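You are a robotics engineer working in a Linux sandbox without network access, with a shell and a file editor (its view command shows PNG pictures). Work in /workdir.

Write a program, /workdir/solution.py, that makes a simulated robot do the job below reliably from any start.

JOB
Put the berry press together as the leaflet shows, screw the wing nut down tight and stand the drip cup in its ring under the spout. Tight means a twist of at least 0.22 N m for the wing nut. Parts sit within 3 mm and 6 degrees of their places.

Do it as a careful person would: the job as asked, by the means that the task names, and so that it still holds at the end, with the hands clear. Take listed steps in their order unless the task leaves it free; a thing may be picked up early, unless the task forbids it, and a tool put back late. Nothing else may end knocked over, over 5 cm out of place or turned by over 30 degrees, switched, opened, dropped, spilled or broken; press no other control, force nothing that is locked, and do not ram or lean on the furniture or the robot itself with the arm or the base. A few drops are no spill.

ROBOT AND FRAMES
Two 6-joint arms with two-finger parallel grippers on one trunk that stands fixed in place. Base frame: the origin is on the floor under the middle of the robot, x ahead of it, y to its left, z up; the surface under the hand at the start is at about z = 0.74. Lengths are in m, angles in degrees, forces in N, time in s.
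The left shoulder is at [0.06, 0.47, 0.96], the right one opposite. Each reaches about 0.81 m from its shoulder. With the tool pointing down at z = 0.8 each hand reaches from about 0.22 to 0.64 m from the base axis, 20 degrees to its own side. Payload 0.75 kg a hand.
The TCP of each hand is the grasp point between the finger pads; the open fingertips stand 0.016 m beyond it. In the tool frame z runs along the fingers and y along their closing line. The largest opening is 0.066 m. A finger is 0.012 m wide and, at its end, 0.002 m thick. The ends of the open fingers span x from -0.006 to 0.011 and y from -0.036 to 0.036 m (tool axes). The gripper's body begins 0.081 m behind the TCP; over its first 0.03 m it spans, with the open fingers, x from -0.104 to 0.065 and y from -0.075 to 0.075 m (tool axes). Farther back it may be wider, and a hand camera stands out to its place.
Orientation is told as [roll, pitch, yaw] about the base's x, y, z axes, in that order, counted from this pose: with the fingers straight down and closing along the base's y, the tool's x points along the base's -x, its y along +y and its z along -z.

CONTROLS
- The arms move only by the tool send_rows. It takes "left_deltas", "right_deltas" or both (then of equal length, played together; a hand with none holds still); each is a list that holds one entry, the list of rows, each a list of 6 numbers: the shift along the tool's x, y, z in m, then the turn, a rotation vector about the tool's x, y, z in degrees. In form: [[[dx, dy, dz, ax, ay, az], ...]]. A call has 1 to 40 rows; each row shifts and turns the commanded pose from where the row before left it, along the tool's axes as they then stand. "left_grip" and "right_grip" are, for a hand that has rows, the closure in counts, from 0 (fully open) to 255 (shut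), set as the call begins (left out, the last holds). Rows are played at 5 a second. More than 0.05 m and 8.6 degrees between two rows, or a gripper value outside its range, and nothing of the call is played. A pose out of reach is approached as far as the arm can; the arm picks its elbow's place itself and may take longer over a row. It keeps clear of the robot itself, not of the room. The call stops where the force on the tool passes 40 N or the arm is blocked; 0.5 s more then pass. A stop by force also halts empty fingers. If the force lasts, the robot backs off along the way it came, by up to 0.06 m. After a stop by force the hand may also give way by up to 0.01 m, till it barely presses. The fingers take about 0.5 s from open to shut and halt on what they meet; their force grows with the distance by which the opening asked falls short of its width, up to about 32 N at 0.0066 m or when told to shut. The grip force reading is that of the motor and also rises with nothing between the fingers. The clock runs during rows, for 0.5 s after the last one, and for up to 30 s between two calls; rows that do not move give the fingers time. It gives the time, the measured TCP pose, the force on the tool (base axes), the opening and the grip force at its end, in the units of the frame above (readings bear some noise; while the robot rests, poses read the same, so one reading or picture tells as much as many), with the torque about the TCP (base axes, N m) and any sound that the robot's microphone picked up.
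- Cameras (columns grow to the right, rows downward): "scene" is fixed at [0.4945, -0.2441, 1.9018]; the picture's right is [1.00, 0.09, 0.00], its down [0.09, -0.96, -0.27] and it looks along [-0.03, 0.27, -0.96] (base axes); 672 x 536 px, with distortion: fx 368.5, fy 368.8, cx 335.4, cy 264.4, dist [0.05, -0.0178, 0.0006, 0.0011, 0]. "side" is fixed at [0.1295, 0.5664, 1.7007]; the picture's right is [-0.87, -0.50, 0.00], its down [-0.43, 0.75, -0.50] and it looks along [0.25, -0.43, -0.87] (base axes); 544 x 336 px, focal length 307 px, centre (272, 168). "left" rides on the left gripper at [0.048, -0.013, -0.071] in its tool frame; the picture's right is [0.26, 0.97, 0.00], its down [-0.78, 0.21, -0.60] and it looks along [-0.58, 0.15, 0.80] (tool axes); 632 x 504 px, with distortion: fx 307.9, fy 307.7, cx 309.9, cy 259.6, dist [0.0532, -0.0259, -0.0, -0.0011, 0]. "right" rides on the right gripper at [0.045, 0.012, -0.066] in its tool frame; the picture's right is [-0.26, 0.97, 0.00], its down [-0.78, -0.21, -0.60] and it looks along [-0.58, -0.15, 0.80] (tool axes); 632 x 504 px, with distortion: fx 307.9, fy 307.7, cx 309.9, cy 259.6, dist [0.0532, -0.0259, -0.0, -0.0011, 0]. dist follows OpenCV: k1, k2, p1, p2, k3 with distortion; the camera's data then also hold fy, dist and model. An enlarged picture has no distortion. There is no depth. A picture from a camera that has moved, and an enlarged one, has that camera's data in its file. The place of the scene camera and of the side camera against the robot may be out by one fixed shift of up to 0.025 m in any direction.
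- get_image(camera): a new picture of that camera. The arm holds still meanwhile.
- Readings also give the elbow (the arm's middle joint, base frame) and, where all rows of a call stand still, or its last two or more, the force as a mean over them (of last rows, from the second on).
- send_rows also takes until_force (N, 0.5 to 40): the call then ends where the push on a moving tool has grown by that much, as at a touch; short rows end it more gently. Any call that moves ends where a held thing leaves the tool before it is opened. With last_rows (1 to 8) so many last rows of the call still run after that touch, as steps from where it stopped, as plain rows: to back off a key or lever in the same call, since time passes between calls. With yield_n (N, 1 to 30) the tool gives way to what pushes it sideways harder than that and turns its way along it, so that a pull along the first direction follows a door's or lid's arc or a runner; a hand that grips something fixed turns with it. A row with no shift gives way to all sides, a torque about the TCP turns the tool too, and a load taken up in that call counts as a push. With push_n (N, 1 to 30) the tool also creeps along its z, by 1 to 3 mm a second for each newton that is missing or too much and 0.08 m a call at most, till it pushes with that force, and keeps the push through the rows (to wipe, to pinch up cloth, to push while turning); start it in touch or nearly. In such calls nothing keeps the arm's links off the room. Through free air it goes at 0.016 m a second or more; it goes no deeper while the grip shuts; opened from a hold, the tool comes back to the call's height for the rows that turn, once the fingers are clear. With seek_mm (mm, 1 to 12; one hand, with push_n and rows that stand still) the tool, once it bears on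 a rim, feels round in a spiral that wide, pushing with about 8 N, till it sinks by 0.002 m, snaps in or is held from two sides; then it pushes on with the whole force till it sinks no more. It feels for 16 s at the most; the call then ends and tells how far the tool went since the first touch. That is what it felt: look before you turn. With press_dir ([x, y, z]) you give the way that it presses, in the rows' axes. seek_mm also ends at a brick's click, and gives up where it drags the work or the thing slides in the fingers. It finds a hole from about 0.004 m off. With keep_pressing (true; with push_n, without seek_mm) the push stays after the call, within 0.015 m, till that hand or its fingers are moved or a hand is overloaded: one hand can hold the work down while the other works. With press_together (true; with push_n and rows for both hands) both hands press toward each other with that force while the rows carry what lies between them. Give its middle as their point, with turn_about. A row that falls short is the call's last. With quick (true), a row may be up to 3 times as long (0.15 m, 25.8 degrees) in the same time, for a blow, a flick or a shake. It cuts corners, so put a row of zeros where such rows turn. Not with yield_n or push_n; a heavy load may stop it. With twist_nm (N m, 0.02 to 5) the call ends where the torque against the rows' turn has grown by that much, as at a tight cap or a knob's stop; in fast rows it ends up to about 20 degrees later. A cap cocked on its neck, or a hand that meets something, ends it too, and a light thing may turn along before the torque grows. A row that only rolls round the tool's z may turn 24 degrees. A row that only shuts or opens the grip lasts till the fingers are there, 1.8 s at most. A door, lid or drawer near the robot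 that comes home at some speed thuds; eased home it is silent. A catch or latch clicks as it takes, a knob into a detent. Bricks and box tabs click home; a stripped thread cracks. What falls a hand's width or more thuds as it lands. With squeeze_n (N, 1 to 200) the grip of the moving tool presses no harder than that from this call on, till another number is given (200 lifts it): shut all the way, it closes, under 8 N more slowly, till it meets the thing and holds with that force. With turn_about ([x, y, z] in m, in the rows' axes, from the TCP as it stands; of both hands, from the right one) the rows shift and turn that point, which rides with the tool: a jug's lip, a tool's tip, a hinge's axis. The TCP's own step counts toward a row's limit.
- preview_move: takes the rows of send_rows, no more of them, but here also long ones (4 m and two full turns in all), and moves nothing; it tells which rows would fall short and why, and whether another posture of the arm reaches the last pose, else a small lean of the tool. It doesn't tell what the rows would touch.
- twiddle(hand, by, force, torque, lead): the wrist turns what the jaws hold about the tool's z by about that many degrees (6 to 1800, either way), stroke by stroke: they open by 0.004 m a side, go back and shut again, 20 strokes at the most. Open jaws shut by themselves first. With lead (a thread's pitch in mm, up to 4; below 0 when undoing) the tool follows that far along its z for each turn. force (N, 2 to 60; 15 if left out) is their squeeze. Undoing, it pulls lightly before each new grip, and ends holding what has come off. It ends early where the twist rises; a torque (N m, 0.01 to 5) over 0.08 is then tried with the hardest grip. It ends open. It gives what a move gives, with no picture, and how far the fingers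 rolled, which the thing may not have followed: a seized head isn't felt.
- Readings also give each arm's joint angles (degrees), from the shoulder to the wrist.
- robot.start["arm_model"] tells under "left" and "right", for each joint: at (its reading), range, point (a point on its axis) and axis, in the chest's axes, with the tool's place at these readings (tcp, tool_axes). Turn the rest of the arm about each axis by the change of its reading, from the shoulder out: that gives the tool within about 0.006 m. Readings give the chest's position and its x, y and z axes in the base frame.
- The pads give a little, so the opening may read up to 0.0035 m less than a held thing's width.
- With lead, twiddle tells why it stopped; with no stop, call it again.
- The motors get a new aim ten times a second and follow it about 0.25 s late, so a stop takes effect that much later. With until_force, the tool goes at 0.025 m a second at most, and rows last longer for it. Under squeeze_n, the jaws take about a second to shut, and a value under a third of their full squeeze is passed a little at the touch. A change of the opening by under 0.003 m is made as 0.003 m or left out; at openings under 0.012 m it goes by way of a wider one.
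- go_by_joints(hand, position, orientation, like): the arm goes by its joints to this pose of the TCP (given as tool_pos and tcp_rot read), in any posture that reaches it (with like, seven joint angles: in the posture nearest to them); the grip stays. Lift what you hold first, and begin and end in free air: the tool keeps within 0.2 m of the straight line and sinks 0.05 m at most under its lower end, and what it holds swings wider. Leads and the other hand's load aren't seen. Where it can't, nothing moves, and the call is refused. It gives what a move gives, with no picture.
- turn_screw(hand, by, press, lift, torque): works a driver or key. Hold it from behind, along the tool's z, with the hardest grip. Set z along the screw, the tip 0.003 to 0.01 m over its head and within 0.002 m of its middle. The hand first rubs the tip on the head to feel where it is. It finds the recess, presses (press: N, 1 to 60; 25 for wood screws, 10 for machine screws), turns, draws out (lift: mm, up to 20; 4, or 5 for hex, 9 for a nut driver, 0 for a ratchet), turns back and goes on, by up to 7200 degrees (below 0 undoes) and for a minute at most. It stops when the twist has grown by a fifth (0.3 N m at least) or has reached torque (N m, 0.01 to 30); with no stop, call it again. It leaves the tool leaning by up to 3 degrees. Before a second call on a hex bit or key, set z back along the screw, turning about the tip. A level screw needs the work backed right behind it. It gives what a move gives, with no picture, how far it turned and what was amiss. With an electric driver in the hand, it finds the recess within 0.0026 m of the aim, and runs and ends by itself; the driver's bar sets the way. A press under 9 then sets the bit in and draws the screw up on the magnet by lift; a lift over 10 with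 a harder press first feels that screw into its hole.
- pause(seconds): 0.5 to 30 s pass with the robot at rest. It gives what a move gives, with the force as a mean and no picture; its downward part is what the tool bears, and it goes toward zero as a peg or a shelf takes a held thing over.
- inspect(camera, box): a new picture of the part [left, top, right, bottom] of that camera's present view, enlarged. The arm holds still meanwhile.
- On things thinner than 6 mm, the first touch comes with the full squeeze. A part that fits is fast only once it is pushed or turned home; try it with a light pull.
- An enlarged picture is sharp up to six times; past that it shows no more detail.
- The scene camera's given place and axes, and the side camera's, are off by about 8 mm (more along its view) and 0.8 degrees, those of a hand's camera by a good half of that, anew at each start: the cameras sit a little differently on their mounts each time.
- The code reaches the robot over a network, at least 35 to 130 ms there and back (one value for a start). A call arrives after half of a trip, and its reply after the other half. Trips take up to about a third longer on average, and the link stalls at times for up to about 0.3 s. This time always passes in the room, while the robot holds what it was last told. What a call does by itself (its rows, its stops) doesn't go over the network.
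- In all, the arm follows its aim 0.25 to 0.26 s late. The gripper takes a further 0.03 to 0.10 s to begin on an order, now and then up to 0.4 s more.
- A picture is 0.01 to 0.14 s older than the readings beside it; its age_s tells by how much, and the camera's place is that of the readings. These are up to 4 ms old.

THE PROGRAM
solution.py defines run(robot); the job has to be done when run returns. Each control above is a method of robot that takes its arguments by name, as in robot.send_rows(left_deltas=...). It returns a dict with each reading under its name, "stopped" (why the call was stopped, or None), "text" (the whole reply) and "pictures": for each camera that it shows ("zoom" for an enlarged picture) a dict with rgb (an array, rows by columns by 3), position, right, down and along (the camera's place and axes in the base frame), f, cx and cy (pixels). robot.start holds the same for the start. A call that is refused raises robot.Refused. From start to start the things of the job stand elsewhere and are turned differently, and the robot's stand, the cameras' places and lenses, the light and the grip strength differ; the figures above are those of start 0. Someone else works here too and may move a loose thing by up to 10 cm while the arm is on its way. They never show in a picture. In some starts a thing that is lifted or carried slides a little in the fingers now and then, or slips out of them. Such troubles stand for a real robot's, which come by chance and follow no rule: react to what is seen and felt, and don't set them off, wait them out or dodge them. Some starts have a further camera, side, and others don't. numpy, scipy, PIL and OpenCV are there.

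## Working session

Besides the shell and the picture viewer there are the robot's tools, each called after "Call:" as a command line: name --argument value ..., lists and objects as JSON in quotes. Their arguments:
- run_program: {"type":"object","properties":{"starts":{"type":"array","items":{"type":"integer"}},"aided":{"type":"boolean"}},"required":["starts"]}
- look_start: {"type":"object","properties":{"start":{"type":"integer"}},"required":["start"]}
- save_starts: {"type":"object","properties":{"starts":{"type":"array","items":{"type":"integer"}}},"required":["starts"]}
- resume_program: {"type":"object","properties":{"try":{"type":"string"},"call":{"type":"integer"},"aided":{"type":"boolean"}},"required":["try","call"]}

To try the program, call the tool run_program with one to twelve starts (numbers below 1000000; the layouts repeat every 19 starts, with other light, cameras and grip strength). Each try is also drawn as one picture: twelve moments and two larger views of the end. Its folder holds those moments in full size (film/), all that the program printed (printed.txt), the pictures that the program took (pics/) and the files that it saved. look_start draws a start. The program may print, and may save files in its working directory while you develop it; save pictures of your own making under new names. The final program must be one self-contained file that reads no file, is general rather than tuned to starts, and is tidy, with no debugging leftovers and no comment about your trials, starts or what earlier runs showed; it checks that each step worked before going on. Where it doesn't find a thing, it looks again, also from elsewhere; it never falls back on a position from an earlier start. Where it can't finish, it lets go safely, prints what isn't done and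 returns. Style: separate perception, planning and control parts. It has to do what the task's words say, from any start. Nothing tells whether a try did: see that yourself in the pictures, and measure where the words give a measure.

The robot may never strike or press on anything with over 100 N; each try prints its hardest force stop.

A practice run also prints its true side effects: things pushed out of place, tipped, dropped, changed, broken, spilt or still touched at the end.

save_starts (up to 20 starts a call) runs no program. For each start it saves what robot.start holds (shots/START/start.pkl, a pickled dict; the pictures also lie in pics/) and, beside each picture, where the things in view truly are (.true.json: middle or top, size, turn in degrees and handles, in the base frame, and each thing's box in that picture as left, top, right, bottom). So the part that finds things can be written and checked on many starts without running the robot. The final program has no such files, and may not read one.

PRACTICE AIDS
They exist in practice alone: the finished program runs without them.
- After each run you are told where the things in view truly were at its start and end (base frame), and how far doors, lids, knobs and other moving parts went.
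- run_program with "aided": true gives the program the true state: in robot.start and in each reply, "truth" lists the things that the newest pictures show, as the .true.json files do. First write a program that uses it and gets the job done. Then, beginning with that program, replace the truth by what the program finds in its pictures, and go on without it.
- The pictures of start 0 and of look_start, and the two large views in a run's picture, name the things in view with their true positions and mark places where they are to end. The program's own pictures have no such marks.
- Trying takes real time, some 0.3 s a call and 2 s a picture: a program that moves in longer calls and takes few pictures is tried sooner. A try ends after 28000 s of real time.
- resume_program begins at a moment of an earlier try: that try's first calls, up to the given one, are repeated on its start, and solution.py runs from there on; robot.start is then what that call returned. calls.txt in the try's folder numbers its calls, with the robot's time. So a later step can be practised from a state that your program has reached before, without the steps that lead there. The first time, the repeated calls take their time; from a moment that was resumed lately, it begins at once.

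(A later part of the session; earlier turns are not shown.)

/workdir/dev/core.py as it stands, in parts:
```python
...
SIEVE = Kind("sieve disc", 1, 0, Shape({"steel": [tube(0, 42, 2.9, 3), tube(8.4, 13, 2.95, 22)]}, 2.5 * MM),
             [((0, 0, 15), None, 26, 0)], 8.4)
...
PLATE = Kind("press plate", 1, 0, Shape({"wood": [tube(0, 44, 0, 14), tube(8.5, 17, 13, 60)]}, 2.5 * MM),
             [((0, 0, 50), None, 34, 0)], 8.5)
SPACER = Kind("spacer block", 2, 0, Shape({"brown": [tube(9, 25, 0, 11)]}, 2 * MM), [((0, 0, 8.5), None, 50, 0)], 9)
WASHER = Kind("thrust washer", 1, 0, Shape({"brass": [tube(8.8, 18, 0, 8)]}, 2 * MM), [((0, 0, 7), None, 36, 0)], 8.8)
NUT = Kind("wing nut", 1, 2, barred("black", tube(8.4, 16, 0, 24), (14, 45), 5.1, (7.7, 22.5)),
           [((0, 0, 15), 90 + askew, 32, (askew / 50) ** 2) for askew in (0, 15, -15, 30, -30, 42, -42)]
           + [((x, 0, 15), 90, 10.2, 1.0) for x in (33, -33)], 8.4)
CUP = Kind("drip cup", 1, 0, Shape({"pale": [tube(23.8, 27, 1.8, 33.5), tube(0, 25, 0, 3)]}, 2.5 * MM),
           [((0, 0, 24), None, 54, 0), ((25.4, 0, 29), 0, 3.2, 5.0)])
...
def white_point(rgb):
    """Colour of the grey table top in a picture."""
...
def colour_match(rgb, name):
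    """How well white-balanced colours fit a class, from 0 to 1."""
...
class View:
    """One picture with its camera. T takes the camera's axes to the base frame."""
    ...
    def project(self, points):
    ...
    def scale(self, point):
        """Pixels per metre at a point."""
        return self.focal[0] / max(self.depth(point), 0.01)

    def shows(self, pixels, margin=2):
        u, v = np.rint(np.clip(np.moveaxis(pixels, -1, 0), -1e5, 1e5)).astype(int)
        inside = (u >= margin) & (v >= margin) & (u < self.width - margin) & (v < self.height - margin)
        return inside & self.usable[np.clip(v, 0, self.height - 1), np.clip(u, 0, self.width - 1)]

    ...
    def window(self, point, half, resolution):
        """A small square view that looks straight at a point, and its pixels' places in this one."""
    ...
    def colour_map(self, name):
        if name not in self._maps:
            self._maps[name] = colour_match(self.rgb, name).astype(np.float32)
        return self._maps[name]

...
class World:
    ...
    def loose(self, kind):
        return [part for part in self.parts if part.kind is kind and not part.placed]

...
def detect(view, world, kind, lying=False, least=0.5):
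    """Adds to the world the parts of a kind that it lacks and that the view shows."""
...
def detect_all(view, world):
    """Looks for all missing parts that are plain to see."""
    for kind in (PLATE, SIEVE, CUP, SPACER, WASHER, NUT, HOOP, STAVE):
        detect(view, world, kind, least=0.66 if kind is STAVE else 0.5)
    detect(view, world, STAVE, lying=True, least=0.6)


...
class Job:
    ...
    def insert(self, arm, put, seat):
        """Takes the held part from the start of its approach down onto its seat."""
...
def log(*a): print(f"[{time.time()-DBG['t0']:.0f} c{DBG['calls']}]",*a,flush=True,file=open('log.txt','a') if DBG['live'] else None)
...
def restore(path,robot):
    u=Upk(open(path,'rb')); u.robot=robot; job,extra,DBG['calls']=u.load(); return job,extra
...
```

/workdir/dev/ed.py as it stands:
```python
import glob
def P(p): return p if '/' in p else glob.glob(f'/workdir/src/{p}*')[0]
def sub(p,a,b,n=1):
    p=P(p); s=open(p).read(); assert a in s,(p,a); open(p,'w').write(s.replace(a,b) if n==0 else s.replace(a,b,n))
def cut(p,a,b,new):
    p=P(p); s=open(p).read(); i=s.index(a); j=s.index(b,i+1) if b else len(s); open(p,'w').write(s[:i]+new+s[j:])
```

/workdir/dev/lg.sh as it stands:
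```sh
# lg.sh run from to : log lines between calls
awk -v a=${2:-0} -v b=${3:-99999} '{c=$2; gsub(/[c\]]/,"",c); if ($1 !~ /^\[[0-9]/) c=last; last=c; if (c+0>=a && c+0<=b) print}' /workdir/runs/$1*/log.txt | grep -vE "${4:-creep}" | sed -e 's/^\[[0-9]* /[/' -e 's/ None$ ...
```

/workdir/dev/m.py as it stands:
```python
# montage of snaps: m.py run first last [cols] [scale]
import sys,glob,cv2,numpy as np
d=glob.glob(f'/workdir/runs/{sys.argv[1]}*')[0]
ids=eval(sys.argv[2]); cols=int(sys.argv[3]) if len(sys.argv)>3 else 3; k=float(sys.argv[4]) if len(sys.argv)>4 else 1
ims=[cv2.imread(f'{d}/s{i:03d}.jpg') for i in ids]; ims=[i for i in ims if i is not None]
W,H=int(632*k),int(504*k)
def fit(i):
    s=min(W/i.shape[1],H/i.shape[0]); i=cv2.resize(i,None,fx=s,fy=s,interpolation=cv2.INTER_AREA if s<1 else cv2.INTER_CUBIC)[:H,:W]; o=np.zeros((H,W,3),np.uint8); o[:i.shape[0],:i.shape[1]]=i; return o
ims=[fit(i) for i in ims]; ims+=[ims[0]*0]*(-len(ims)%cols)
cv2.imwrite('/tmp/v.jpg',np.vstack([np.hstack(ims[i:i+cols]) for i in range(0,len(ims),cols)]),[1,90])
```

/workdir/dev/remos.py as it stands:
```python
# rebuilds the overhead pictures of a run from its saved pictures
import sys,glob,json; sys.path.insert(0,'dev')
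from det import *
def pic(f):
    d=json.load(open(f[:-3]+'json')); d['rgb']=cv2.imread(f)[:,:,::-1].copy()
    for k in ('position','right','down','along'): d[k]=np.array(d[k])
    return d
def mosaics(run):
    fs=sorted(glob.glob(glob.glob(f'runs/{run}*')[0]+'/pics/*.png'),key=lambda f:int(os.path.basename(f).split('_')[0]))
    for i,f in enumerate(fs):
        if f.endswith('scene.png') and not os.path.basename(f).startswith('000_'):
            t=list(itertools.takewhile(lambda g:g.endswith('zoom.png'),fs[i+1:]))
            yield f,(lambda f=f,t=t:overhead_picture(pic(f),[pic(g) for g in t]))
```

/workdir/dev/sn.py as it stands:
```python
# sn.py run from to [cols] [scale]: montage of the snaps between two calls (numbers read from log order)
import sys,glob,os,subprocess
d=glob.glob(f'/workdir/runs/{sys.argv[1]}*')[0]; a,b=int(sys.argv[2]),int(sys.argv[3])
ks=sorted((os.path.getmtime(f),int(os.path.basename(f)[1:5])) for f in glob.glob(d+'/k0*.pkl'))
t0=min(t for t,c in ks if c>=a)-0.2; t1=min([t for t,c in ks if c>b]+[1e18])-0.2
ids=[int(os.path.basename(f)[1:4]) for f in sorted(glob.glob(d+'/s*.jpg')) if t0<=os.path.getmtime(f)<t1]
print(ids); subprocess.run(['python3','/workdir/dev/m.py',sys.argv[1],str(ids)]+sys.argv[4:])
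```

```bash
cd /workdir; cat src/30_vision.py; cat dev/dbg.py
```

```text
# ======================================================================================
# Perception: pictures and model fitting
# ======================================================================================

# Colour classes after white balance: ranges of log(R/G), log(G/B) and of the brightness
# relative to the table top. The first two are corrected for the paling of bright colours.
COLOURS = {
    "red": ((0.50, 3.0), (-0.6, 0.7), (0.02, 1.4)),
    "wood": ((0.215, 0.50), (0.325, 0.85), (0.18, 2.2)),
    "tray": ((0.12, 0.26), (0.16, 0.35), (0.25, 1.2)),
    "brown": ((0.235, 0.65), (0.04, 0.37), (0.08, 1.0)),
    "brass": ((-0.20, 0.70), (0.80, 4.0), (0.12, 2.0)),
    "pale": ((-0.10, 0.11), (-0.10, 0.20), (0.40, 3.0)),
    "paper": ((-0.10, 0.11), (-0.06, 0.20), (1.15, 3.0)),
    "steel": ((-0.12, 0.30), (-0.12, 0.30), (0.20, 3.0)),
    "black": ((-0.11, 0.13), (-0.11, 0.15), (0.0, 0.52)),
}
ORIENTATIONS = 8


def white_point(rgb):
    """Colour of the grey table top in a picture."""
    pixels = rgb[::3, ::3].reshape(-1, 3).astype(float) + 1
    tint, level = np.diff(np.log(pixels), axis=1), pixels.mean(1)
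    middle, lit = np.zeros(2), level > 0.42 * np.percentile(level, 97)
    for width in (0.2, 0.12, 0.07, 0.05):
        grey = lit & (np.abs(tint - middle).max(1) < width)
        if grey.sum() < 50:
            return np.full(3, np.percentile(level, 75))
        middle = np.median(tint[grey], axis=0)
    colour = np.exp(np.r_[0, np.cumsum(middle)])
    return colour / colour.mean() * np.percentile(level[grey], 40)


def exposed_white(rgb, tint):
    """The table's colour in a picture of a camera whose tint is known but whose exposure varies."""
    pixels = rgb[::3, ::3].reshape(-1, 3) / (tint / tint.mean()) + 1
    level = pixels.mean(1)
    grey = (np.abs(np.diff(np.log(pixels), axis=1)).max(1) < 0.06) & (level > 0.9 * level.mean())
    white = np.percentile(level[grey], 40) if grey.mean() > 0.03 else 1.55 * level.mean()
    return tint / tint.mean() * white


def colour_match(rgb, name):
    """How well white-balanced colours fit a class, from 0 to 1."""
    log, level = np.log(rgb + 0.03), (rgb[..., 0] + rgb[..., 1] + rgb[..., 2]) / 3
    gain = 0.7 + 0.55 * level
    values = (gain * (log[..., 0] - log[..., 1]), gain * (log[..., 1] - log[..., 2]), level)
    match = 1.0
    for value, (low, high), soft in zip(values, COLOURS[name], (0.05, 0.07, 0.08)):
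        match = match * np.clip(np.minimum(value - low, high - value) / soft + 0.5, 0, 1)
    return match


class View:
    """One picture with its camera. T takes the camera's axes to the base frame."""

    def __init__(self, picture, white, T=None, blur=0.7):
        self.raw = picture["rgb"]
        self.height, self.width = self.raw.shape[:2]
        self.rgb = cv2.GaussianBlur(self.raw.astype(np.float32) / np.float32(white), (0, 0), blur)
        self.focal = np.array([picture["f"], picture.get("fy", picture["f"])], float)
        self.centre = np.array([picture["cx"], picture["cy"]], float) - 0.5
        self.dist = np.array(picture.get("dist", np.zeros(5)), float)
        self.T = camera_frame(picture) if T is None else T
        self.usable = np.ones((self.height, self.width), bool)
        self._maps = {}

    @property
    def eye(self):
        return self.T[:3, 3]

    def depth(self, points):
        return (points - self.eye) @ self.T[:3, 2]

    def project(self, points):
        local = (np.asarray(points) - self.eye) @ self.T[:3, :3]
        depth = np.maximum(local[..., 2], 1e-4)
        x, y = local[..., 0] / depth, local[..., 1] / depth
        k1, k2, p1, p2, k3 = self.dist
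        r2 = np.minimum(x * x + y * y, 2.2)
        gain = 1 + r2 * (k1 + r2 * (k2 + r2 * k3))
        bent = np.stack([x * gain + 2 * p1 * x * y + p2 * (r2 + 2 * x * x),
                         y * gain + 2 * p2 * x * y + p1 * (r2 + 2 * y * y)], -1)
        return bent * self.focal + self.centre

    def rays(self, pixels):
        flat = (np.reshape(pixels, (-1, 1, 2)) - self.centre) / self.focal
        flat = cv2.undistortPoints(flat, np.eye(3), self.dist)[:, 0]
        return unit(np.c_[flat, np.ones(len(flat))] @ self.T[:3, :3].T)

    def at_height(self, pixels, z):
        rays = self.rays(pixels)
        return self.eye + rays * ((z - self.eye[2]) / np.minimum(rays[:, 2], -1e-3))[:, None]

    def scale(self, point):
        """Pixels per metre at a point."""
        return self.focal[0] / max(self.depth(point), 0.01)

    def shows(self, pixels, margin=2):
        u, v = np.rint(np.clip(np.moveaxis(pixels, -1, 0), -1e5, 1e5)).astype(int)
        inside = (u >= margin) & (v >= margin) & (u < self.width - margin) & (v < self.height - margin)
        return inside & self.usable[np.clip(v, 0, self.height - 1), np.clip(u, 0, self.width - 1)]

    def sample(self, image, pixels):
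        return cv2.remap(image, np.float32(pixels), None, cv2.INTER_LINEAR, borderMode=cv2.BORDER_REPLICATE)

    def window(self, point, half, resolution):
        """A small square view that looks straight at a point, and its pixels' places in this one."""
        R = turn_between(self.T[:3, 2], point - self.eye) @ self.T[:3, :3]
        size, focal = 2 * half + 1, resolution * np.linalg.norm(point - self.eye)
        line = (np.arange(2 * size) - size + 0.5) / (2 * focal)
        points = self.eye + np.dstack([*np.meshgrid(line, line), np.ones((2 * size, 2 * size))]) @ R.T
        pixels = np.float32(self.project(points))
        rgb, pixels = (cv2.resize(image, (size, size), interpolation=cv2.INTER_AREA)
                       for image in (self.sample(self.rgb, pixels), pixels))
        window = View(dict(rgb=rgb, f=focal, cx=size / 2, cy=size / 2), 1, frame(self.eye, R), blur=0.4)
        window.usable = self.shows(pixels)
        return window, pixels

    def outline(self, shape, T):
        """Mask of the pixels that the hulls of a shape's solids cover."""
        mask = np.zeros((self.height, self.width), np.uint8)
        for solid in shape.solids:
            corners = apply(T, solid.corners)
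            if self.depth(corners).min() > 0.01:
                cv2.fillConvexPoly(mask, cv2.convexHull(np.int32(self.project(corners).round())), 1)
        return mask > 0

    def colour_map(self, name):
        if name not in self._maps:
            self._maps[name] = colour_match(self.rgb, name).astype(np.float32)
        return self._maps[name]

    def edge_maps(self):
        """For each edge direction, how near each pixel is to such an edge (0 to 1)."""
        if "edges" not in self._maps:
            level = self.rgb.mean(2) + 0.08
            mix = np.float32([[1 / 3, 1 / 3, 1 / 3], [1, -1, 0], [0, 1, -1]])
            channels = self.rgb @ mix.T
            gx, gy = (cv2.Sobel(channels, cv2.CV_32F, i, 1 - i) / (4 * level[..., None]) for i in (1, 0))
            xx, xy, yy = (gx * gx).sum(2), (gx * gy).sum(2), (gy * gy).sum(2)
            size = np.sqrt(np.hypot(xx - yy, 2 * xy))
            strength = np.clip((size - 0.03) / (size + 0.05), 0, 1) * self.usable
            direction = np.arctan2(2 * xy, xx - yy)
            self._maps["edges"] = np.stack([
                cv2.GaussianBlur(strength * np.maximum(np.cos(direction - k * 2 * math.pi / ORIENTATIONS), 0) ** 2,
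                                 (0, 0), 1.0) for k in range(ORIENTATIONS)]).astype(np.float32)
        return self._maps["edges"]


def camera_frame(picture):
    axes = np.array([picture["right"], picture["down"], picture["along"]], float).T
    return frame(picture["position"], Rotation.from_matrix(axes).as_matrix())


class Contour:
    """The edge points of a shape that a view can see, with their normals in the picture.

    A normal points off the shape at an outline and toward the darker face at a crease.
    A face that is seen at a glancing angle shines and loses its colour.
    """

    def __init__(self, view, shape, T, others=(), most=400):
        eye = apply(inverse(T), view.eye)
        rows = shape.edges(eye)
        to_eye = unit(eye - rows[:, :3])
        facing = np.c_[(rows[:, 6:9] * to_eye).sum(1), (rows[:, 9:12] * to_eye).sum(1)]
        light = np.c_[rows[:, 6:9] @ T[2, :3], rows[:, 9:12] @ T[2, :3]]
        crease = facing.min(1) > 0
        faint = (np.abs(light[:, 0] - light[:, 1]) < 0.45) | (facing.min(1) < 0.06)
        keep = (facing.max(1) > 0) & ~(crease & faint)
        lengths = keep * np.linalg.norm(np.cross(rows[:, 3:6], to_eye), axis=1)
        keep &= np.diff(np.floor(np.cumsum(np.minimum(1.25 * lengths, 1))), prepend=0) > 0
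        self.possible = max(keep.sum(), 1)
        world = apply(T, rows[:, :3])
        keep &= (view.depth(world) > 0.01) & view.shows(view.project(world), 4)
        index = np.flatnonzero(keep)
        lifted = apply(T, rows[index, :3] + 0.35 * MM * (rows[index, 6:9] + rows[index, 9:12] + to_eye[index]))
        for solid, place in ((shape, T), *others):
            back = inverse(place)
            clear = ~solid.blocks_view(apply(back, lifted), apply(back, view.eye))
            index, lifted = index[clear], lifted[clear]
        self.seen = len(index)
        if len(index) > most:
            index = index[np.linspace(0, len(index) - 1, most).astype(int)]
        rows, facing, light, self.crease = rows[index], facing[index], light[index], crease[index]
        first = np.where(self.crease, light[:, 0] > light[:, 1], facing[:, 0] > facing[:, 1])
        own = np.where(first[:, None], rows[:, 6:9], rows[:, 9:12])
        other = np.where(first[:, None], rows[:, 9:12], rows[:, 6:9])
        self.on_top = np.where(first, light[:, 0], light[:, 1]) > 0.8
        self.glancing = facing.max(1) < 0.2
        self.colours = [(name, rows[:, 12] == k) for k, name in enumerate(shape.colours)]
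        self.local, self.points = rows[:, :3], apply(T, rows[:, :3])
        self.pixels = view.project(self.points)
        tangent = unit(view.project(apply(T, self.local + 1e-4 * rows[:, 3:6])) - self.pixels)
        self.normals = np.c_[-tangent[:, 1], tangent[:, 0]]
        off_face = other + own * np.where(self.crease, -(own * other).sum(1), 1)[:, None]
        outward = view.project(apply(T, self.local + 1e-4 * off_face)) - self.pixels
        self.normals *= np.where((outward * self.normals).sum(1) < 0, -1, 1)[:, None]

    def __len__(self):
        return len(self.points)

    def jacobian(self, view, origin):
        """Motion of each point along its normal, in pixels, per step of the shape."""
        rate = np.stack([((view.project(self.points + 1e-5 * axis) - self.pixels) * self.normals).sum(1)
                         for axis in np.eye(3)], 1) / 1e-5
        return np.c_[rate, np.cross(self.points - origin, rate)]

    def candidates(self, view, reach):
        """Offsets and weights of the picture's edges along each normal."""
        steps = np.arange(-reach - 4, reach + 5)
        line = self.pixels[:, None] + steps[:, None] * self.normals[:, None]
        across = 1.3 * np.c_[-self.normals[:, 1], self.normals[:, 0]][:, None]
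        rgb = sum(view.sample(view.rgb, line + side * across) for side in (-1, 0, 1)) / 3
        change, mean = rgb[:, 2:] - rgb[:, :-2], (rgb[:, 2:] + rgb[:, :-2]) / 2 + 0.06
        level = mean.mean(2)
        darker = -change.mean(2) / level
        tint = np.linalg.norm(change + darker[..., None] * mean, axis=2) / level
        size = np.hypot(darker, 2.5 * tint) * level
        before, here, after = size[:, 1:-3], size[:, 2:-2], size[:, 3:-1]
        contrast = here / level[:, 2:-2]
        match = np.zeros(rgb.shape[:2])
        for name, chosen in self.colours:
            match[chosen] = colour_match(rgb[chosen], name)
        inner, outer = np.maximum(match[:, :-6], match[:, 1:-5]), np.maximum(match[:, 5:-1], match[:, 6:])
        inner[self.glancing] = np.maximum(inner[self.glancing], 0.8)
        wrong_way = np.where(darker[:, 2:-2] < 0, outer, 0) * np.where(self.crease | self.on_top, 0.85, 0.2)[:, None]
        weight = np.clip((contrast - 0.02) / (contrast + 0.05), 0, 1) * (0.15 + 0.85 * inner) * (1 - wrong_way)
        weight *= np.where(self.crease[:, None], 0.3 + 0.7 * outer, 1 - 0.3 * outer)
        weight *= (here > before) & (here >= after) & view.shows(line[:, 3:-3])
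        offset = steps[3:-3] + 0.5 * (after - before) / np.maximum(2 * here - before - after, 1e-6)
        best = np.argsort(-weight, axis=1)[:, :3 + reach // 4]
        return np.take_along_axis(offset, best, 1), np.take_along_axis(weight, best, 1)


class Fit:
    """Result of fitting a shape to a picture."""

    def __init__(self, T, cov, quality=0.0, seen=0.0, support=0.0):
        self.T, self.cov, self.quality, self.seen, self.support = T, cov, quality, seen, support
        self.merit = quality * min(1.0, 0.4 + 0.8 * seen)

    def sigma(self):
        return np.sqrt(np.diag(self.cov))


def emphasis(J, information):
    """Weights of the contour points that let a short edge, which alone pins down some motion, count like a long one."""
    leverage = ((J @ np.linalg.inv(J.T @ J * (50 / len(J)) + information)) * J).sum(1)
    return 0.4 / len(J) + 0.6 * leverage / leverage.sum()


def best_step(J, offsets, weights, cov, mean, reach):
    """Random search for the step that puts the most contour points on edges."""
    random = np.random.default_rng(0)
    grid = np.arange(-reach - 1, reach + 2)
    information, middle, width = np.linalg.inv(cov), mean, cov
    best, shares = np.zeros(6), emphasis(J, information)
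    for blur in (0.3 * reach, 0.2 * reach, 0.13 * reach, 0.08 * reach):
        table = (weights[..., None] * np.exp(-0.5 * ((grid - offsets[..., None]) / max(blur, 1.0)) ** 2)).max(1)
        table[:, [0, -1]] = 0
        steps = np.vstack([best, middle + random.standard_normal((500, 6)) @ np.linalg.cholesky(width).T])
        cells = np.clip(np.rint(steps @ J.T) + reach + 1, 0, len(grid) - 1).astype(int)
        away = steps - mean
        score = table[np.arange(len(J)), cells] @ shares - 0.003 * ((away @ information) * away).sum(1)
        elite = steps[np.argsort(-score)[:30]]
        best, middle, width = elite[0], elite[:10].mean(0), np.cov(elite.T) + 0.01 * cov
    return best


def refine(view, shape, T, cov, others=(), start=None, reach=None):
    """Fits a shape's edges to the picture, given a prior pose T and its covariance."""
    prior, information = T, np.linalg.inv(cov)
    T = T if start is None else start
    fit = Fit(T, cov)
    for stage, widths in enumerate(((2.5, 1.8), (1.8, 1.3, 1.0), (1.0, 0.8, 0.8))):
        contour = Contour(view, shape, T, others, 200 if stage == 0 else 400)
        if len(contour) < 12:
            return Fit(prior, cov)
        J, mean = contour.jacobian(view, T[:3, 3]), step_between(T, prior)
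        doubt = np.percentile(np.sqrt(((J @ cov) * J).sum(1)), 80)
        span = int(np.clip(2.5 * doubt if reach is None else reach, 4, 30)) if stage == 0 else 4
        offsets, weights = contour.candidates(view, span)
        step = np.zeros(6)
        if span > 4:
            narrowed = cov * min(1.0, (span / (2.5 * doubt)) ** 2)
            step = best_step(J, offsets, weights, narrowed, mean if start is None else step, span)
        trust = min(1.0, 50 / len(contour)) / 0.5 ** 2
        for width in widths:
            support = weights * np.exp(-0.5 * ((offsets - (J @ step)[:, None]) / width) ** 2)
            target = np.take_along_axis(offsets, support.argmax(1)[:, None], 1)[:, 0]
            weighted = J.T * (support.max(1) * trust)
            total = weighted @ J + information
            step = np.linalg.solve(total, weighted @ target + information @ mean)
        T = moved(T, step)
        errors, strengths = np.abs(offsets - (J @ step)[:, None]), np.minimum(weights / 0.4, 1)
        fit = Fit(T, np.linalg.inv(total), (strengths * (errors < 1.2)).max(1).mean(), contour.seen / contour.possible,
                  (strengths / (1 + (errors / 1.5) ** 3)).max(1) @ emphasis(J, information))
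    return fit


def thorough_fit(view, shape, T, cov, others=(), start=None, reach=None, hops=12):
    """Refines a pose, then hops along the directions that the picture pins down least, in case a better fit lies there."""
    random, information = np.random.default_rng(0), np.linalg.inv(cov)

    def rated(fit):
        away = step_between(T, fit.T)
        fit.merit = fit.support * min(1.0, 0.4 + 0.8 * fit.seen) - 0.003 * min(away @ information @ away, 30)
        return fit

    best = rated(refine(view, shape, T, cov, others, start, reach))
    for hop in range(hops):
        loose = np.linalg.inv(0.5 * information + np.linalg.inv(best.cov) / (100, 400, 1600)[hop % 3])
        step = np.linalg.cholesky(loose) @ random.standard_normal(6) * (hop < hops - 1)
        fit = rated(refine(view, shape, T, cov, others, moved(best.T, step), 7))
        best = fit if fit.merit > best.merit else best
    return best


def slide_search(view, shape, poses, radius, others=(), worth=None, resolution=550):
    """Slides the contour of each pose over the picture; returns (score, pose) pairs, best first.

    The poses lie close together and slide level. worth weighs the picture's pixels.
    """
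    middle = np.mean([apply(T, shape.middle) for T in poses], axis=0)
    reach, half = int(radius * resolution) + 1, int((radius + 1.3 * shape.radius) * resolution) + 8
    window, source = view.window(middle, half, resolution)
    weight = 1.0 if worth is None else view.sample(worth, source)
    size = (2 * reach + 1,) * 2
    edges, colours = (sliding_window_view(maps, size, axis=(1, 2)) for maps in (
        window.edge_maps(), np.stack([window.colour_map(name) * weight for name in shape.colours])))
    remoteness = 0.03 * (np.square(np.indices(size) - reach)).sum(0) / reach ** 2
    results = []
    for T in poses:
        contour = Contour(window, shape, T, others, 64)
        if len(contour) < 12:
            continue

        def at(offset):
            corner = np.rint(contour.pixels + offset * contour.normals).astype(int) - reach
            return np.clip(corner, 0, window.width - size[0]).T[::-1]

        bins = np.rint(np.arctan2(*contour.normals.T[::-1]) * ORIENTATIONS / math.pi).astype(int) % ORIENTATIONS
        kinds = np.argmax([chosen for _, chosen in contour.colours], axis=0)
        inside, outside = colours[(kinds, *at(-1.3))], colours[(kinds, *at(2.2))]
        outside[~contour.crease] = 1 - outside[~contour.crease]
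        edge = edges[(bins, *at(0))]
        score = (0.2 * edge + inside * (0.8 * edge + 0.25 * outside)).mean(0)
        score *= min(1.0, 0.5 + 0.7 * contour.seen / contour.possible)
        row, column = np.unravel_index(np.argmax(score - remoteness), size)
        point = apply(T, shape.middle)
        place = window.at_height(window.project(point) + [column - reach, row - reach], point[2])[0]
        results.append((score[row, column], shifted(T, place - point)))
    return sorted(results, key=lambda pair: -pair[0])
import pickle, time, os
DBG=dict(n=0,t0=time.time(),truth=None,live=os.path.basename(os.getcwd())!='workdir',calls=0)
def r1(v,k=1000,d=1): return np.round(np.asarray(v,float)*k,d).tolist()
def rs(s): return f'{r1(s[:3])}mm {r1(s[3:],1/DEG)}deg'
def log(*a): print(f"[{time.time()-DBG['t0']:.0f} c{DBG['calls']}]",*a,flush=True,file=open('log.txt','a') if DBG['live'] else None)
def snap(tag,view,items,others=()):
    if not DBG['live']: return
    DBG['n']+=1; im=np.ascontiguousarray(view.raw[:,:,::-1])
    for shape,T in items:
        c=Contour(view,shape,T,others,700)
        for p,cr in zip(c.pixels,c.crease): cv2.circle(im,(int(p[0]*8),int(p[1]*8)),6,(255,255,0) if cr else (0,255,0),-1,cv2.LINE_AA,3)
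    s=f"{DBG['n']} c{DBG['calls']} {tag}"; cv2.putText(im,s,(4,18),0,.6,(0,0,0),4); cv2.putText(im,s,(4,18),0,.6,(0,255,255),1)
    cv2.imwrite(f"s{DBG['n']:03d}.jpg",im,[1,85])
def keep(tag,**k):
    if DBG['live']: pickle.dump(k,open(f"k{DBG['calls']:04d}_{tag}.pkl",'wb'))
class Spy:
    def __init__(s,robot): s.r=robot; s.start=robot.start; s.Refused=robot.Refused
    def __getattr__(s,name):
        def f(**k):
            DBG['calls']+=1; r=getattr(s.r,name)(**k)
            if r.get('truth'): DBG['truth']=r['truth']
            if name=='send_rows': DBG['r']=r
            return r
        return f
NAME={k.name:k for k in KINDS}; NAME['basket stave']=STAVE; NAME['steel hoop']=HOOP
def describe(chain):
    f=lambda T:f"{math.copysign(angle_between(T[:3,2],-Z),T[2,0])/DEG:.0f}"
    def one(h):
        s=h.site; n=('at'+str(r1(s.middle[:2],100,0)).replace('.0','').replace(' ','') if isinstance(s,Item) else s.name.replace('stave ','S')[:5] if s.name else ('lie' if s.seat[2,2]<.5 else 'spot')+str(r1(s.seat[:2,3],100,0)).replace('.0','').replace(' ',''))
        if h.lift is not None and len(h.lift)==1: return f"DRAG o{h.opening*1000:.0f} {n}:{h.hand[0]} {h.cost:.1f} r{np.linalg.norm((h.pose[:3,3]-s.middle)[:2])*1000:.0f} t{f(h.tool(h.pose))} by{r1(h.lift[0][:2],1000,0)}"
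        return f"{n}:{h.hand[0]} {h.cost:.1f} w{h.width*1000:.0f}z{apply(h.grasp,PAD)[2]*1000:.0f} t{f(h.tool(h.pose))}"+(f" sk{h.skew/DEG:.0f}" if h.skew else '')+f" o{h.opening*1000:.0f}"+(' up' if h.room@h.tool(h.pose)[:3,2]>-.999 else '')
    return ' > '.join(one(h) for h in chain)
def true_of(kind,point):
    c=[t for t in DBG['truth'] or [] if NAME[t['name']] is kind]
    return min(c,key=lambda t:np.linalg.norm(point-t['centre'])) if c else None
def check_truth(job,part,tag,T=None):
    T=part.T if T is None else T; m=apply(T,part.shape.middle); t=true_of(part.kind,m)
    if t: log('  TRUE',tag,'est-true',r1(m-t['centre']),'tilt',round(angle_between(T[:3,2],Z)/DEG,1),t['tilt'],'dyaw',round(wrap(heading(T)/DEG-t['yaw'],180),1) if part.kind.fold else '')
class Pk(pickle.Pickler):
    def persistent_id(s,o):
        if isinstance(o,Spy): return 'robot'
        if isinstance(o,(type,Shape,Kind)):
            for k in KINDS:
                if o is k.shape: return 'shape:'+k.name
            for n,v in globals().items():
                if v is o and getattr(o,'__module__',__name__)==__name__: return n
class Upk(pickle.Unpickler):
    def persistent_load(s,n): return s.robot if n=='robot' else NAME[n[6:]].shape if n.startswith('shape:') else globals()[n]
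def checkpoint(job,tag='',**extra):
    if not DBG['live']: return
    with open(f"ck{DBG['calls']:04d}_{str(tag).replace(' ','_')}.pkl",'wb') as f: Pk(f).dump((job,extra,DBG['calls']))
def restore(path,robot):
    u=Upk(open(path,'rb')); u.robot=robot; job,extra,DBG['calls']=u.load(); return job,extra
def check_creep(arm,pic):
    d=step_between(arm.read_pose@arm.given_camera,camera_frame(pic))
    DBG['pic']=pic
    if np.linalg.norm(d[:3])>.35*MM: log('  creep',rs(d))
def off(arm,seat): return rs(step_between(np.eye(4),inverse(seat)@arm.pose@inverse(arm.grasp)))
def keep_look(job,arm,v,press):
    P=arm.pose@inverse(arm.grasp); T=job.world.press if press is None else press.T
    if DBG.get('keep'): keep('look',raw=v.raw,pic={k:x for k,x in DBG['pic'].items() if k!='rgb'},T=v.T,pose=arm.pose,P=P,press=T,kind=arm.held.kind.name,truth=DBG['truth'],opening=arm.opening,tint=job.eyes.tints[arm.name])
    snap('look',v,[(PRESS,T),(arm.held.shape,P)],job.eyes.hiding(arm,[job.world.press_item,arm.held]))
```

```bash
cd /workdir; export OMP_NUM_THREADS=1; ls runs/029_start37/ck* | tail -3; cat > /tmp/t1.py <<'E'
import sys; sys.path.insert(0,'dev')
from remos import *
import core
ms=list(mosaics('029_start37')); print([f for f,_ in ms])
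p=ms[-1][1](); view=View(p,white_point(p['rgb'][250:750,400:1700]))
job,_=restore(sorted(glob.glob('runs/029_start37/ck*'))[-1],None); w=job.world
view.T=w.calibration.scene
pt=np.array([0.298,-0.565,0.751]); u,v=view.project(pt).astype(int); print(u,v,view.raw.shape, view.scale(pt))
for du,dv in ((20,0),(-20,0),(0,20),(0,-20)):
    c=view.rgb[v+dv,u+du]; l=np.log(c+.03); lv=c.mean(); g=.7+.55*lv; print(c.round(2),round(g*(l[0]-l[1]),3),round(g*(l[1]-l[2]),3),round(lv,2),colour_match(c,'brown'))
crop=view.raw[max(v-150,0):v+150,max(u-200,0):u+200]; cm=(view.colour_map('brown')[max(v-150,0):v+150,max(u-200,0):u+200]*255).astype(np.uint8)
cv2.imwrite('/tmp/v.jpg',np.vstack([cv2.resize(view.raw[:,:,::-1],(crop.shape[1]*2,400)),np.hstack([crop[:,:,::-1],np.dstack([cm]*3)])]))
E
python3 /tmp/t1.py
```

```text
runs/029_start37/ck0448_hoop.pkl
runs/029_start37/ck0483_press_plate.pkl
runs/029_start37/ck0529_lower_spacer_block.pkl
['runs/029_start37/pics/007_scene.png', 'runs/029_start37/pics/605_scene.png', 'runs/029_start37/pics/622_scene.png', 'runs/029_start37/pics/676_scene.png', 'runs/029_start37/pics/693_scene.png', 'runs/029_start37/pics/747_scene.png', 'runs/029_start37/pics/764_scene.png']
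1783 788 (1000, 2125, 3) 1252.0598054900122
[1.02 0.84 0.74] 0.213 0.146 0.87 0.06620395
[1.   0.86 0.76] 0.184 0.128 0.88 0.0
[1.01 0.86 0.78] 0.188 0.113 0.89 0.0
[0.97 0.79 0.7 ] 0.223 0.141 0.82 0.258991
```

View /tmp/v.jpg

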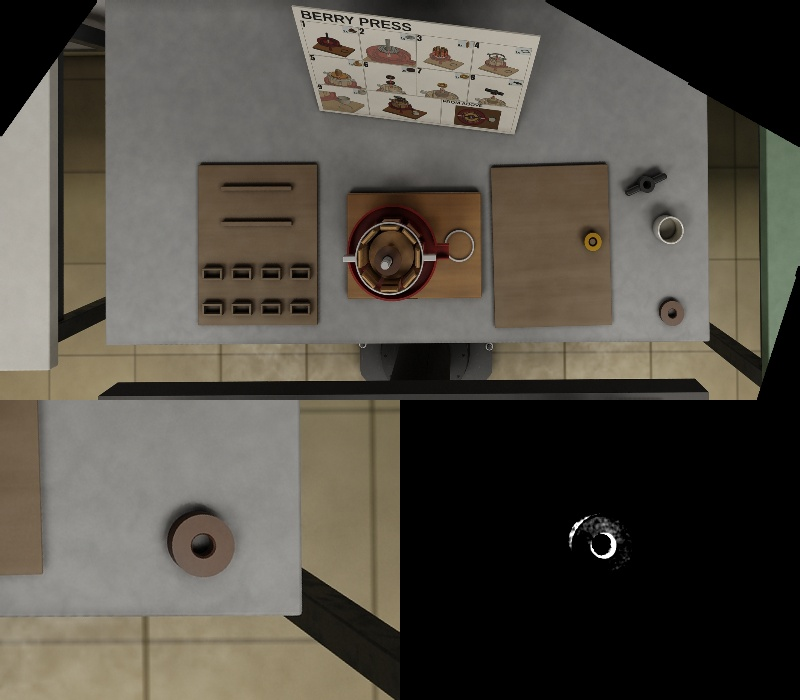

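```bash
cd /workdir; export OMP_NUM_THREADS=1; python3 dev/m.py 029_start37 "[72,73,80,81,82,83]" 3 0.8
```

```text
(no output)
```

View /tmp/v.jpg

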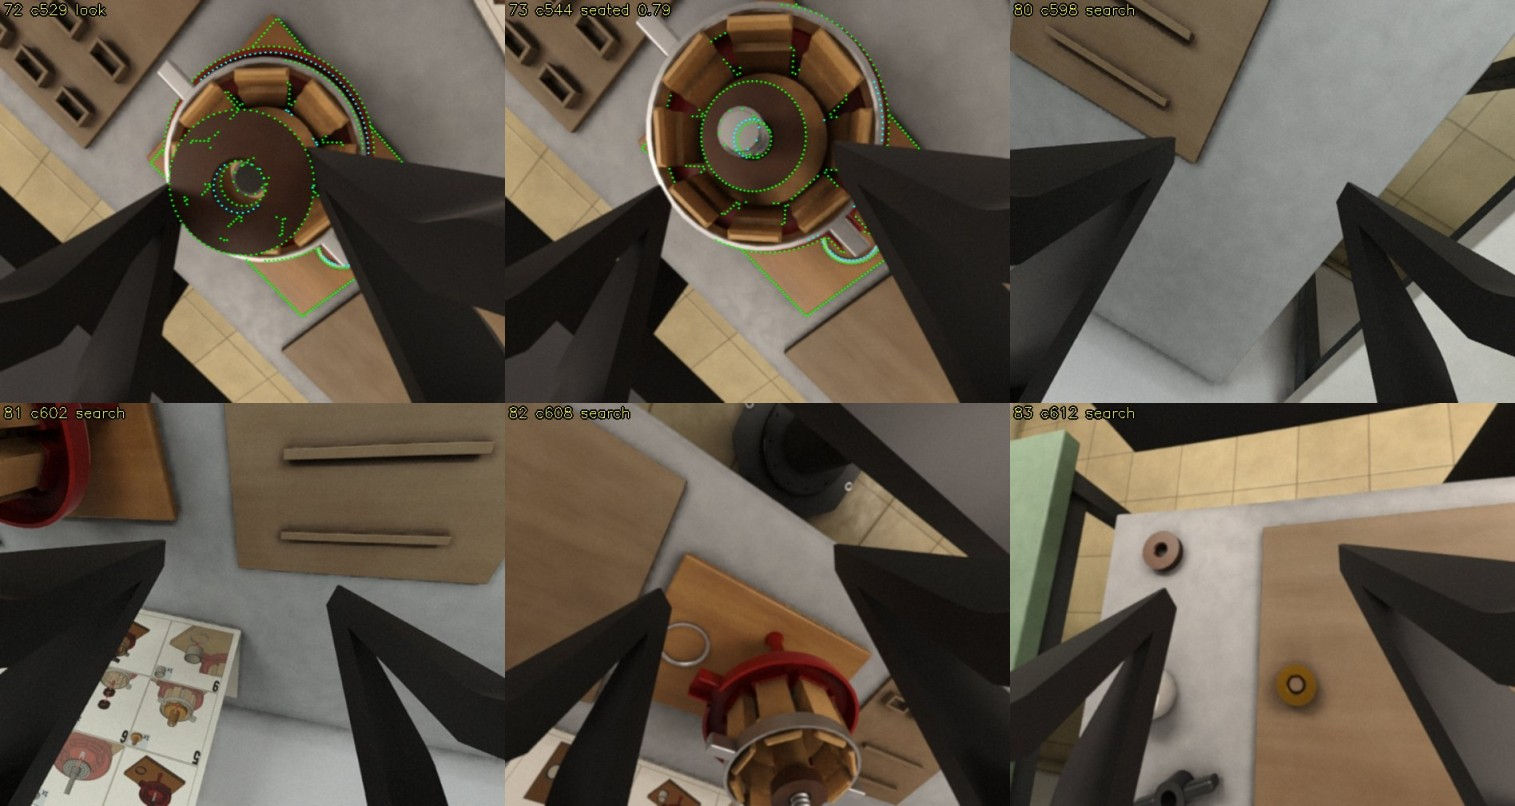

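```bash
cd /workdir; export OMP_NUM_THREADS=1; grep -n "colour_match\|colour_map\|COLOURS" src/*.py | grep -v "^src/30_vision.py:[0-9]:" ; cat > /tmp/e.py <<'E'
import sys; sys.path.insert(0,'dev')
from ed import *
cut('30','# Colour classes after','ORIENTATIONS = 8','''# Colour classes after white balance: ranges of log(R/G), log(G/B) and of the brightness
# relative to the table top. The first two are corrected for the paling of bright colours.
# A second set of ranges is for a face that mirrors the light.
COLOURS = {
    "red": [((0.50, 3.0), (-0.6, 0.7), (0.02, 1.4))],
    "wood": [((0.215, 0.50), (0.325, 0.85), (0.18, 2.2))],
    "tray": [((0.12, 0.26), (0.16, 0.35), (0.25, 1.2))],
    "brown": [((0.235, 0.65), (0.04, 0.37), (0.08, 1.0)), ((0.135, 0.35), (0.04, 0.175), (0.55, 1.5))],
    "brass": [((-0.20, 0.70), (0.80, 4.0), (0.12, 2.0)), ((-0.05, 0.22), (0.50, 4.0), (0.7, 2.5))],
    "pale": [((-0.10, 0.11), (-0.10, 0.20), (0.40, 3.0))],
    "paper": [((-0.10, 0.11), (-0.06, 0.20), (1.15, 3.0))],
    "steel": [((-0.12, 0.30), (-0.12, 0.30), (0.20, 3.0))],
    "black": [((-0.11, 0.13), (-0.11, 0.15), (0.0, 0.52))],
}
''')
cut('30','def colour_match(rgb, name):','class View:','''def colour_match(rgb, name, least=0.0):
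    """How well white-balanced colours fit a class, from least to 1."""
    log, level = np.log(rgb + 0.03), (rgb[..., 0] + rgb[..., 1] + rgb[..., 2]) / 3
    gain = 0.7 + 0.55 * level
    values, best = (gain * (log[..., 0] - log[..., 1]), gain * (log[..., 1] - log[..., 2]), level), least
    for ranges in COLOURS[name]:
        match = 1.0
        for value, (low, high), soft in zip(values, ranges, (0.05, 0.07, 0.08)):
            match = match * np.clip(np.minimum(value - low, high - value) / soft + 0.5, 0, 1)
        best = np.maximum(best, match)
    return best


''')
sub('30','''        self._maps = {}

    @property
    def eye''','''        self.leniency, self._maps = 0.0, {}

    def lenient(self):
        """The same view, in which any colour passes for half of a match, so that shapes count for more."""
        other = copy.copy(self)
        other.leniency, other._maps = 0.55, {}
        return other

    @property
    def eye''')
sub('30','''        window.usable = self.shows(pixels)
''','''        window.usable, window.leniency = self.shows(pixels), self.leniency
''')
sub('30','colour_match(self.rgb, name).astype','colour_match(self.rgb, name, self.leniency).astype')
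sub('30','colour_match(rgb[chosen], name)','colour_match(rgb[chosen], name, view.leniency)')
E
python3 /tmp/e.py; python3 dev/build.py; cat > /tmp/t1.py <<'E'
import sys; sys.path.insert(0,'dev')
from remos import *
import core
core.log=lambda *a:None
for run,k in (('029_start37',-1),('029_start37',0),('029_start33',0),('029_start23',0),('029_start35',0)):
    ms=list(mosaics(run)); p=ms[k][1](); white=white_point(p['rgb'][250:750,400:1700]); view=View(p,white)
    job,_=restore(sorted(glob.glob(f'runs/{run}/ck*'))[k],None); w=job.world
    view.T=w.calibration.scene
    w.parts=[q for q in w.parts if q.placed]; detect_all(view,w)
    print(run,[(q.kind.name[:6],round(float(q.merit),2)) for q in w.parts if not q.placed])
    grey=copy.copy(view); grey._maps={}; m=view.rgb.mean(2,keepdims=True); grey.rgb=np.float32(m+0.35*(view.rgb-m)); 
    for kind in (SPACER,WASHER,NUT,CUP,PLATE,SIEVE):
        if not w.loose(kind): continue
        q=w.loose(kind)[-1]; w.parts.remove(q); n=len(w.parts); t=time.time(); kind.count+=1
        detect(grey.lenient(),w,kind,least=0.2); kind.count-=1
        print('   ',kind.name,[(round(float(x.merit),2),round(np.linalg.norm(x.middle-q.middle)*1000)) for x in w.parts[n:]],round(time.time()-t))
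        del w.parts[n:]; w.parts.append(q)
E
timeout 570 python3 /tmp/t1.py
```

```text
src/30_vision.py:44:def colour_match(rgb, name):
src/30_vision.py:50:    for value, (low, high), soft in zip(values, COLOURS[name], (0.05, 0.07, 0.08)):
src/30_vision.py:130:    def colour_map(self, name):
src/30_vision.py:132:            self._maps[name] = colour_match(self.rgb, name).astype(np.float32)
src/30_vision.py:226:            match[chosen] = colour_match(rgb[chosen], name)
src/30_vision.py:333:        window.edge_maps(), np.stack([window.colour_map(name) * weight for name in shape.colours])))
src/37_detect.py:6:    mask = cv2.morphologyEx(np.uint8(view.colour_map("red") > 0.5), cv2.MORPH_OPEN, np.ones((5, 5)))
src/37_detect.py:80:        spill = view.sample(view.colour_map(kind.colour), beyond) * (view.sample(worth, beyond) > 0.9)
src/37_detect.py:103:        others, fresh = world.sights(), cv2.integral(view.colour_map(kind.colour) * (worth > 0.9))
029_start37 [('drip c', 0.9), ('spacer', 0.8), ('thrust', 0.8), ('wing n', 0.78)]
    spacer block [(0.71, 0), (0.3, 775), (0.28, 973)] 1
    thrust washer [(0.75, 0), (0.36, 802)] 1
    wing nut [(0.77, 0), (0.48, 853)] 7
    drip cup [(0.9, 0), (0.34, 163)] 2
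029_start37 [('press ', 0.96), ('sieve ', 0.98), ('drip c', 0.9), ('spacer', 0.89), ('spacer', 0.71), ('thrust', 0.79), ('wing n', 0.79), ('hoop', 0.84), ('stave', 0.9), ('stave', 0.89), ('stave', 0.87), ('stave', 0.85), ('stave', 0.85), ('stave', 0.83), ('stave', 0.81), ('stave', 0.77)]
    spacer block [(0.7, 0), (0.33, 708)] 2
    thrust washer [(0.8, 0), (0.37, 803)] 2
    wing nut [(0.79, 0), (0.43, 721)] 6
    drip cup [(0.9, 0), (0.35, 136)] 2
    press plate [(0.91, 0), (0.31, 112)] 2
    sieve disc [(0.99, 0), (0.32, 488)] 2
029_start33 [('press ', 0.92), ('sieve ', 0.98), ('drip c', 0.81), ('spacer', 0.89), ('spacer', 0.87), ('thrust', 0.86), ('wing n', 0.89), ('hoop', 0.85), ('stave', 0.87), ('stave', 0.84), ('stave', 0.84), ('stave', 0.83), ('stave', 0.8), ('stave', 0.84), ('stave', 0.76), ('stave', 0.74)]
    spacer block [(0.74, 1), (0.25, 425)] 1
    thrust washer [(0.89, 0), (0.41, 807)] 1
    wing nut [(0.82, 0), (0.51, 705)] 6
    drip cup [(0.9, 1), (0.34, 283)] 2
    press plate [(0.85, 0), (0.28, 177)] 2
    sieve disc [(0.98, 1), (0.27, 555)] 2
029_start23 [('press ', 0.93), ('sieve ', 0.99), ('drip c', 1.0), ('spacer', 0.86), ('spacer', 0.8), ('thrust', 0.96), ('wing n', 0.86), ('hoop', 0.92), ('stave', 0.94), ('stave', 0.85), ('stave', 0.83), ('stave', 0.82), ('stave', 0.79), ('stave', 0.77), ('stave', 0.8), ('stave', 0.67)]
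    spacer block [(0.68, 1), (0.29, 520)] 2
    thrust washer [(0.99, 1), (0.32, 845)] 1
    wing nut [(0.85, 0), (0.5, 719)] 8
    drip cup [(1.0, 0), (0.31, 167)] 3
    press plate [(0.86, 0), (0.33, 195)] 2
    sieve disc [(1.0, 1), (0.31, 487)] 3
029_start35 [('press ', 0.97), ('sieve ', 1.0), ('drip c', 0.95), ('spacer', 0.88), ('spacer', 0.86), ('thrust', 0.85), ('wing n', 0.74), ('hoop', 0.89), ('stave', 1.0), ('stave', 0.96), ('stave', 0.95), ('stave', 0.92), ('stave', 0.92), ('stave', 0.83), ('stave', 0.83), ('stave', 0.82)]
    spacer block [(0.73, 1), (0.28, 315)] 2
    thrust washer [(0.89, 0), (0.43, 633)] 2
    wing nut [(0.77, 0), (0.53, 408)] 6
    drip cup [(0.97, 0), (0.3, 423)] 3
    press plate [(0.91, 0), (0.35, 171)] 2
    sieve disc [(1.0, 0), (0.26, 460)] 2
```

```bash
cd /workdir; export OMP_NUM_THREADS=1; bash dev/lg.sh 029_start33 625 712; python3 dev/sn.py 029_start33 636 712 4 0.7
```

```text
[c626] held 0 0.78 0.79 [-0.7, -0.0, 0.7]mm [0.1, 0.9, 0.1]deg [0.07, 0.08, 0.21]
[c626] press 0.67 0.22 [3.1, 0.6, 0.3]mm [0.0, -0.4, -0.1]deg [0.19, 0.24, 0.42]
[c626] slip [-0.0, 0.8, 2.3]mm [-0.9, -0.2, -0.0]deg
[c629] held 0 0.78 0.77 [0.3, -0.0, -0.3]mm [0.3, -0.0, 0.3]deg [0.07, 0.08, 0.2]
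[c629] press 0.63 0.2 [2.8, 1.0, 0.3]mm [0.1, -0.5, -0.1]deg [0.19, 0.24, 0.44]
[c632] try 0 [-1.0, 0.2, 31.5]mm [0.2, 0.2, 0.2]deg
[c633]    lower [25.4, 2.1] 2.7
[c634]    lower [21.4, 4.5] 4.5
[c635]    lower [17.4, 5.3] 6.5
[c638] try 1 [-0.4, -0.2, 29.8]mm [-0.0, 0.3, 0.2]deg
[c639]    lower [25.4, 0.6] 3.7
[c640]    lower [21.4, 4.0] 4.8
[c641]    lower [17.4, 6.5] 7.3
[c644] try 2 [0.6, -0.5, 27.3]mm [0.0, -0.3, -0.0]deg
[c645]    lower [25.4, 0.7] 0.8
[c646]    lower [21.4, 2.9] 3.5
[c647]    lower [17.4, 4.2] 3.5
[c647] in 2 [0.5, -0.2, 21.6]mm [0.6, -0.0, -0.1]deg
[c648]    lower [10.7, 7.0] -0.9
[c649]    lower [7.3, 6.1] 0.6
[c649] down [0.2, 0.8, 13.4]mm [0.5, 0.0, -0.1]deg
[c650] TROUBLE thrust washer the thrust washer does not go all the way down
[c656] held 0 0.71 0.76 [-0.4, 0.2, -0.4]mm [-1.1, -4.2, -1.2]deg [0.07, 0.08, 0.23]
[c656] press 0.6 0.2 [3.7, 0.8, 0.6]mm [-0.0, -0.3, -0.1]deg [0.2, 0.31, 0.42]
[c656] slip [0.1, -0.3, 0.0]mm [4.2, 1.7, -0.0]deg
[c659] held 0 0.68 0.73 [-0.1, -0.1, 0.1]mm [-0.3, 0.2, -0.4]deg [0.08, 0.09, 0.23]
[c659] press 0.67 0.16 [3.2, -0.2, -0.1]mm [-0.4, -0.4, 0.0]deg [0.29, 0.32, 0.57]
[c662] try 0 [1.8, -0.2, 27.5]mm [-0.2, -0.1, -0.4]deg
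[c663]    lower [25.4, 1.0] 2.2
[c664]    lower [21.4, 2.7] 5.6
[c665]    lower [17.4, 5.4] 6.2
[c668] try 1 [-0.1, 0.4, 29.8]mm [0.1, 0.0, 0.2]deg
[c669]    lower [26.4, 2.4] 4.6
[c670]    lower [23.4, 3.0] 5.9
[c671]    lower [20.4, 3.7] 5.4
[c672]    lower [17.4, 4.0] 6.0
[c672] in 1 [0.2, 0.8, 21.4]mm [0.2, 0.2, 0.2]deg
[c673]    lower [10.7, 7.6] 4.1
[c674]    lower [7.3, 10.0] 2.0
[c674] down [0.4, 1.3, 17.3]mm [0.6, 0.1, 0.1]deg
[c675] TROUBLE thrust washer the thrust washer does not go all the way down
[c680] held 0 0.47 0.48 [-2.0, -0.5, -0.2]mm [0.4, -5.7, 0.6]deg [0.1, 0.09, 0.38]
[c680] slip [0.4, 0.1, 1.5]mm [5.7, -0.7, -0.1]deg
[c680] anew thrus:r 1.0 w36z14 t54 o51
[c684] held 0 0.76 0.8 [0.3, 0.2, -0.7]mm [0.3, -6.6, 0.6]deg [0.06, 0.14, 0.28]
[c684] press 0.71 0.18 [2.5, 0.9, -0.4]mm [-0.0, -0.4, -0.1]deg [0.21, 0.3, 0.52]
[c684] slip [-0.3, -1.1, -0.6]mm [6.6, -0.7, 0.0]deg
[c684] anew thrus:r 1.2 w36z13 t60 o51
[c689] held 0 0.76 0.8 [0.4, 0.0, -0.6]mm [0.4, -0.7, 0.6]deg [0.13, 0.11, 0.25]
[c689] press 0.66 0.16 [2.8, -0.1, -0.2]mm [-0.2, -0.3, -0.1]deg [0.24, 0.3, 0.59]
[c689] slip [-0.2, 0.2, -0.6]mm [0.7, -0.7, 0.0]deg
[c692] held 0 0.8 0.83 [-0.1, 0.2, 0.0]mm [-0.3, -0.5, -0.5]deg [0.13, 0.11, 0.25]
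[c692] press 0.64 0.14 [2.1, 0.0, -0.5]mm [-0.0, -0.2, -0.3]deg [0.27, 0.29, 0.52]
[c695] try 0 [-1.4, -1.2, 26.3]mm [-0.5, -0.1, 0.5]deg
[c696]    lower [26.4, -0.3] -0.5
[c697]    lower [23.4, 1.5] 1.0
[c698]    lower [20.4, 1.7] 0.5
[c699]    lower [17.4, 1.5] -0.1
[c699] in 0 [0.4, -0.1, 18.9]mm [0.2, -0.1, -0.2]deg
[c700]    lower [10.7, 2.1] 0.3
[c701]    lower [4.0, 2.6] 0.9
[c702]    lower [0.5, 1.5] -0.6
[c703]    lower [-3.0, 2.8] 0.8
[c703] down [-0.0, 0.8, -0.2]mm [0.6, -0.0, 0.0]deg
[c707] press 0.78 0.2 [1.3, -0.9, -0.5]mm [-0.4, -0.1, 0.2]deg [0.14, 0.25, 0.33]
[c707] seated 0.83 0.86 0.66 [-0.0, -0.4, 0.6]mm [1.3, -0.9, 0.0]deg
[c707] ##### wing nut
[c707] ===== at[57,-19]:r 1.0 w32z15 t44 o54 > wing :r 0.8 w32z15 t45 o47
[c710] see wing nut 0.84 0.91 [0.8, 0.1, 1.7]mm [-1.0, -0.8, -0.1]deg
[c710] chain at[57,-19]:r 1.0 w32z15 t45 o54 > wing :r 0.8 w32z15 t45 o47
[89, 90, 91, 92, 93, 94, 95, 96]
```

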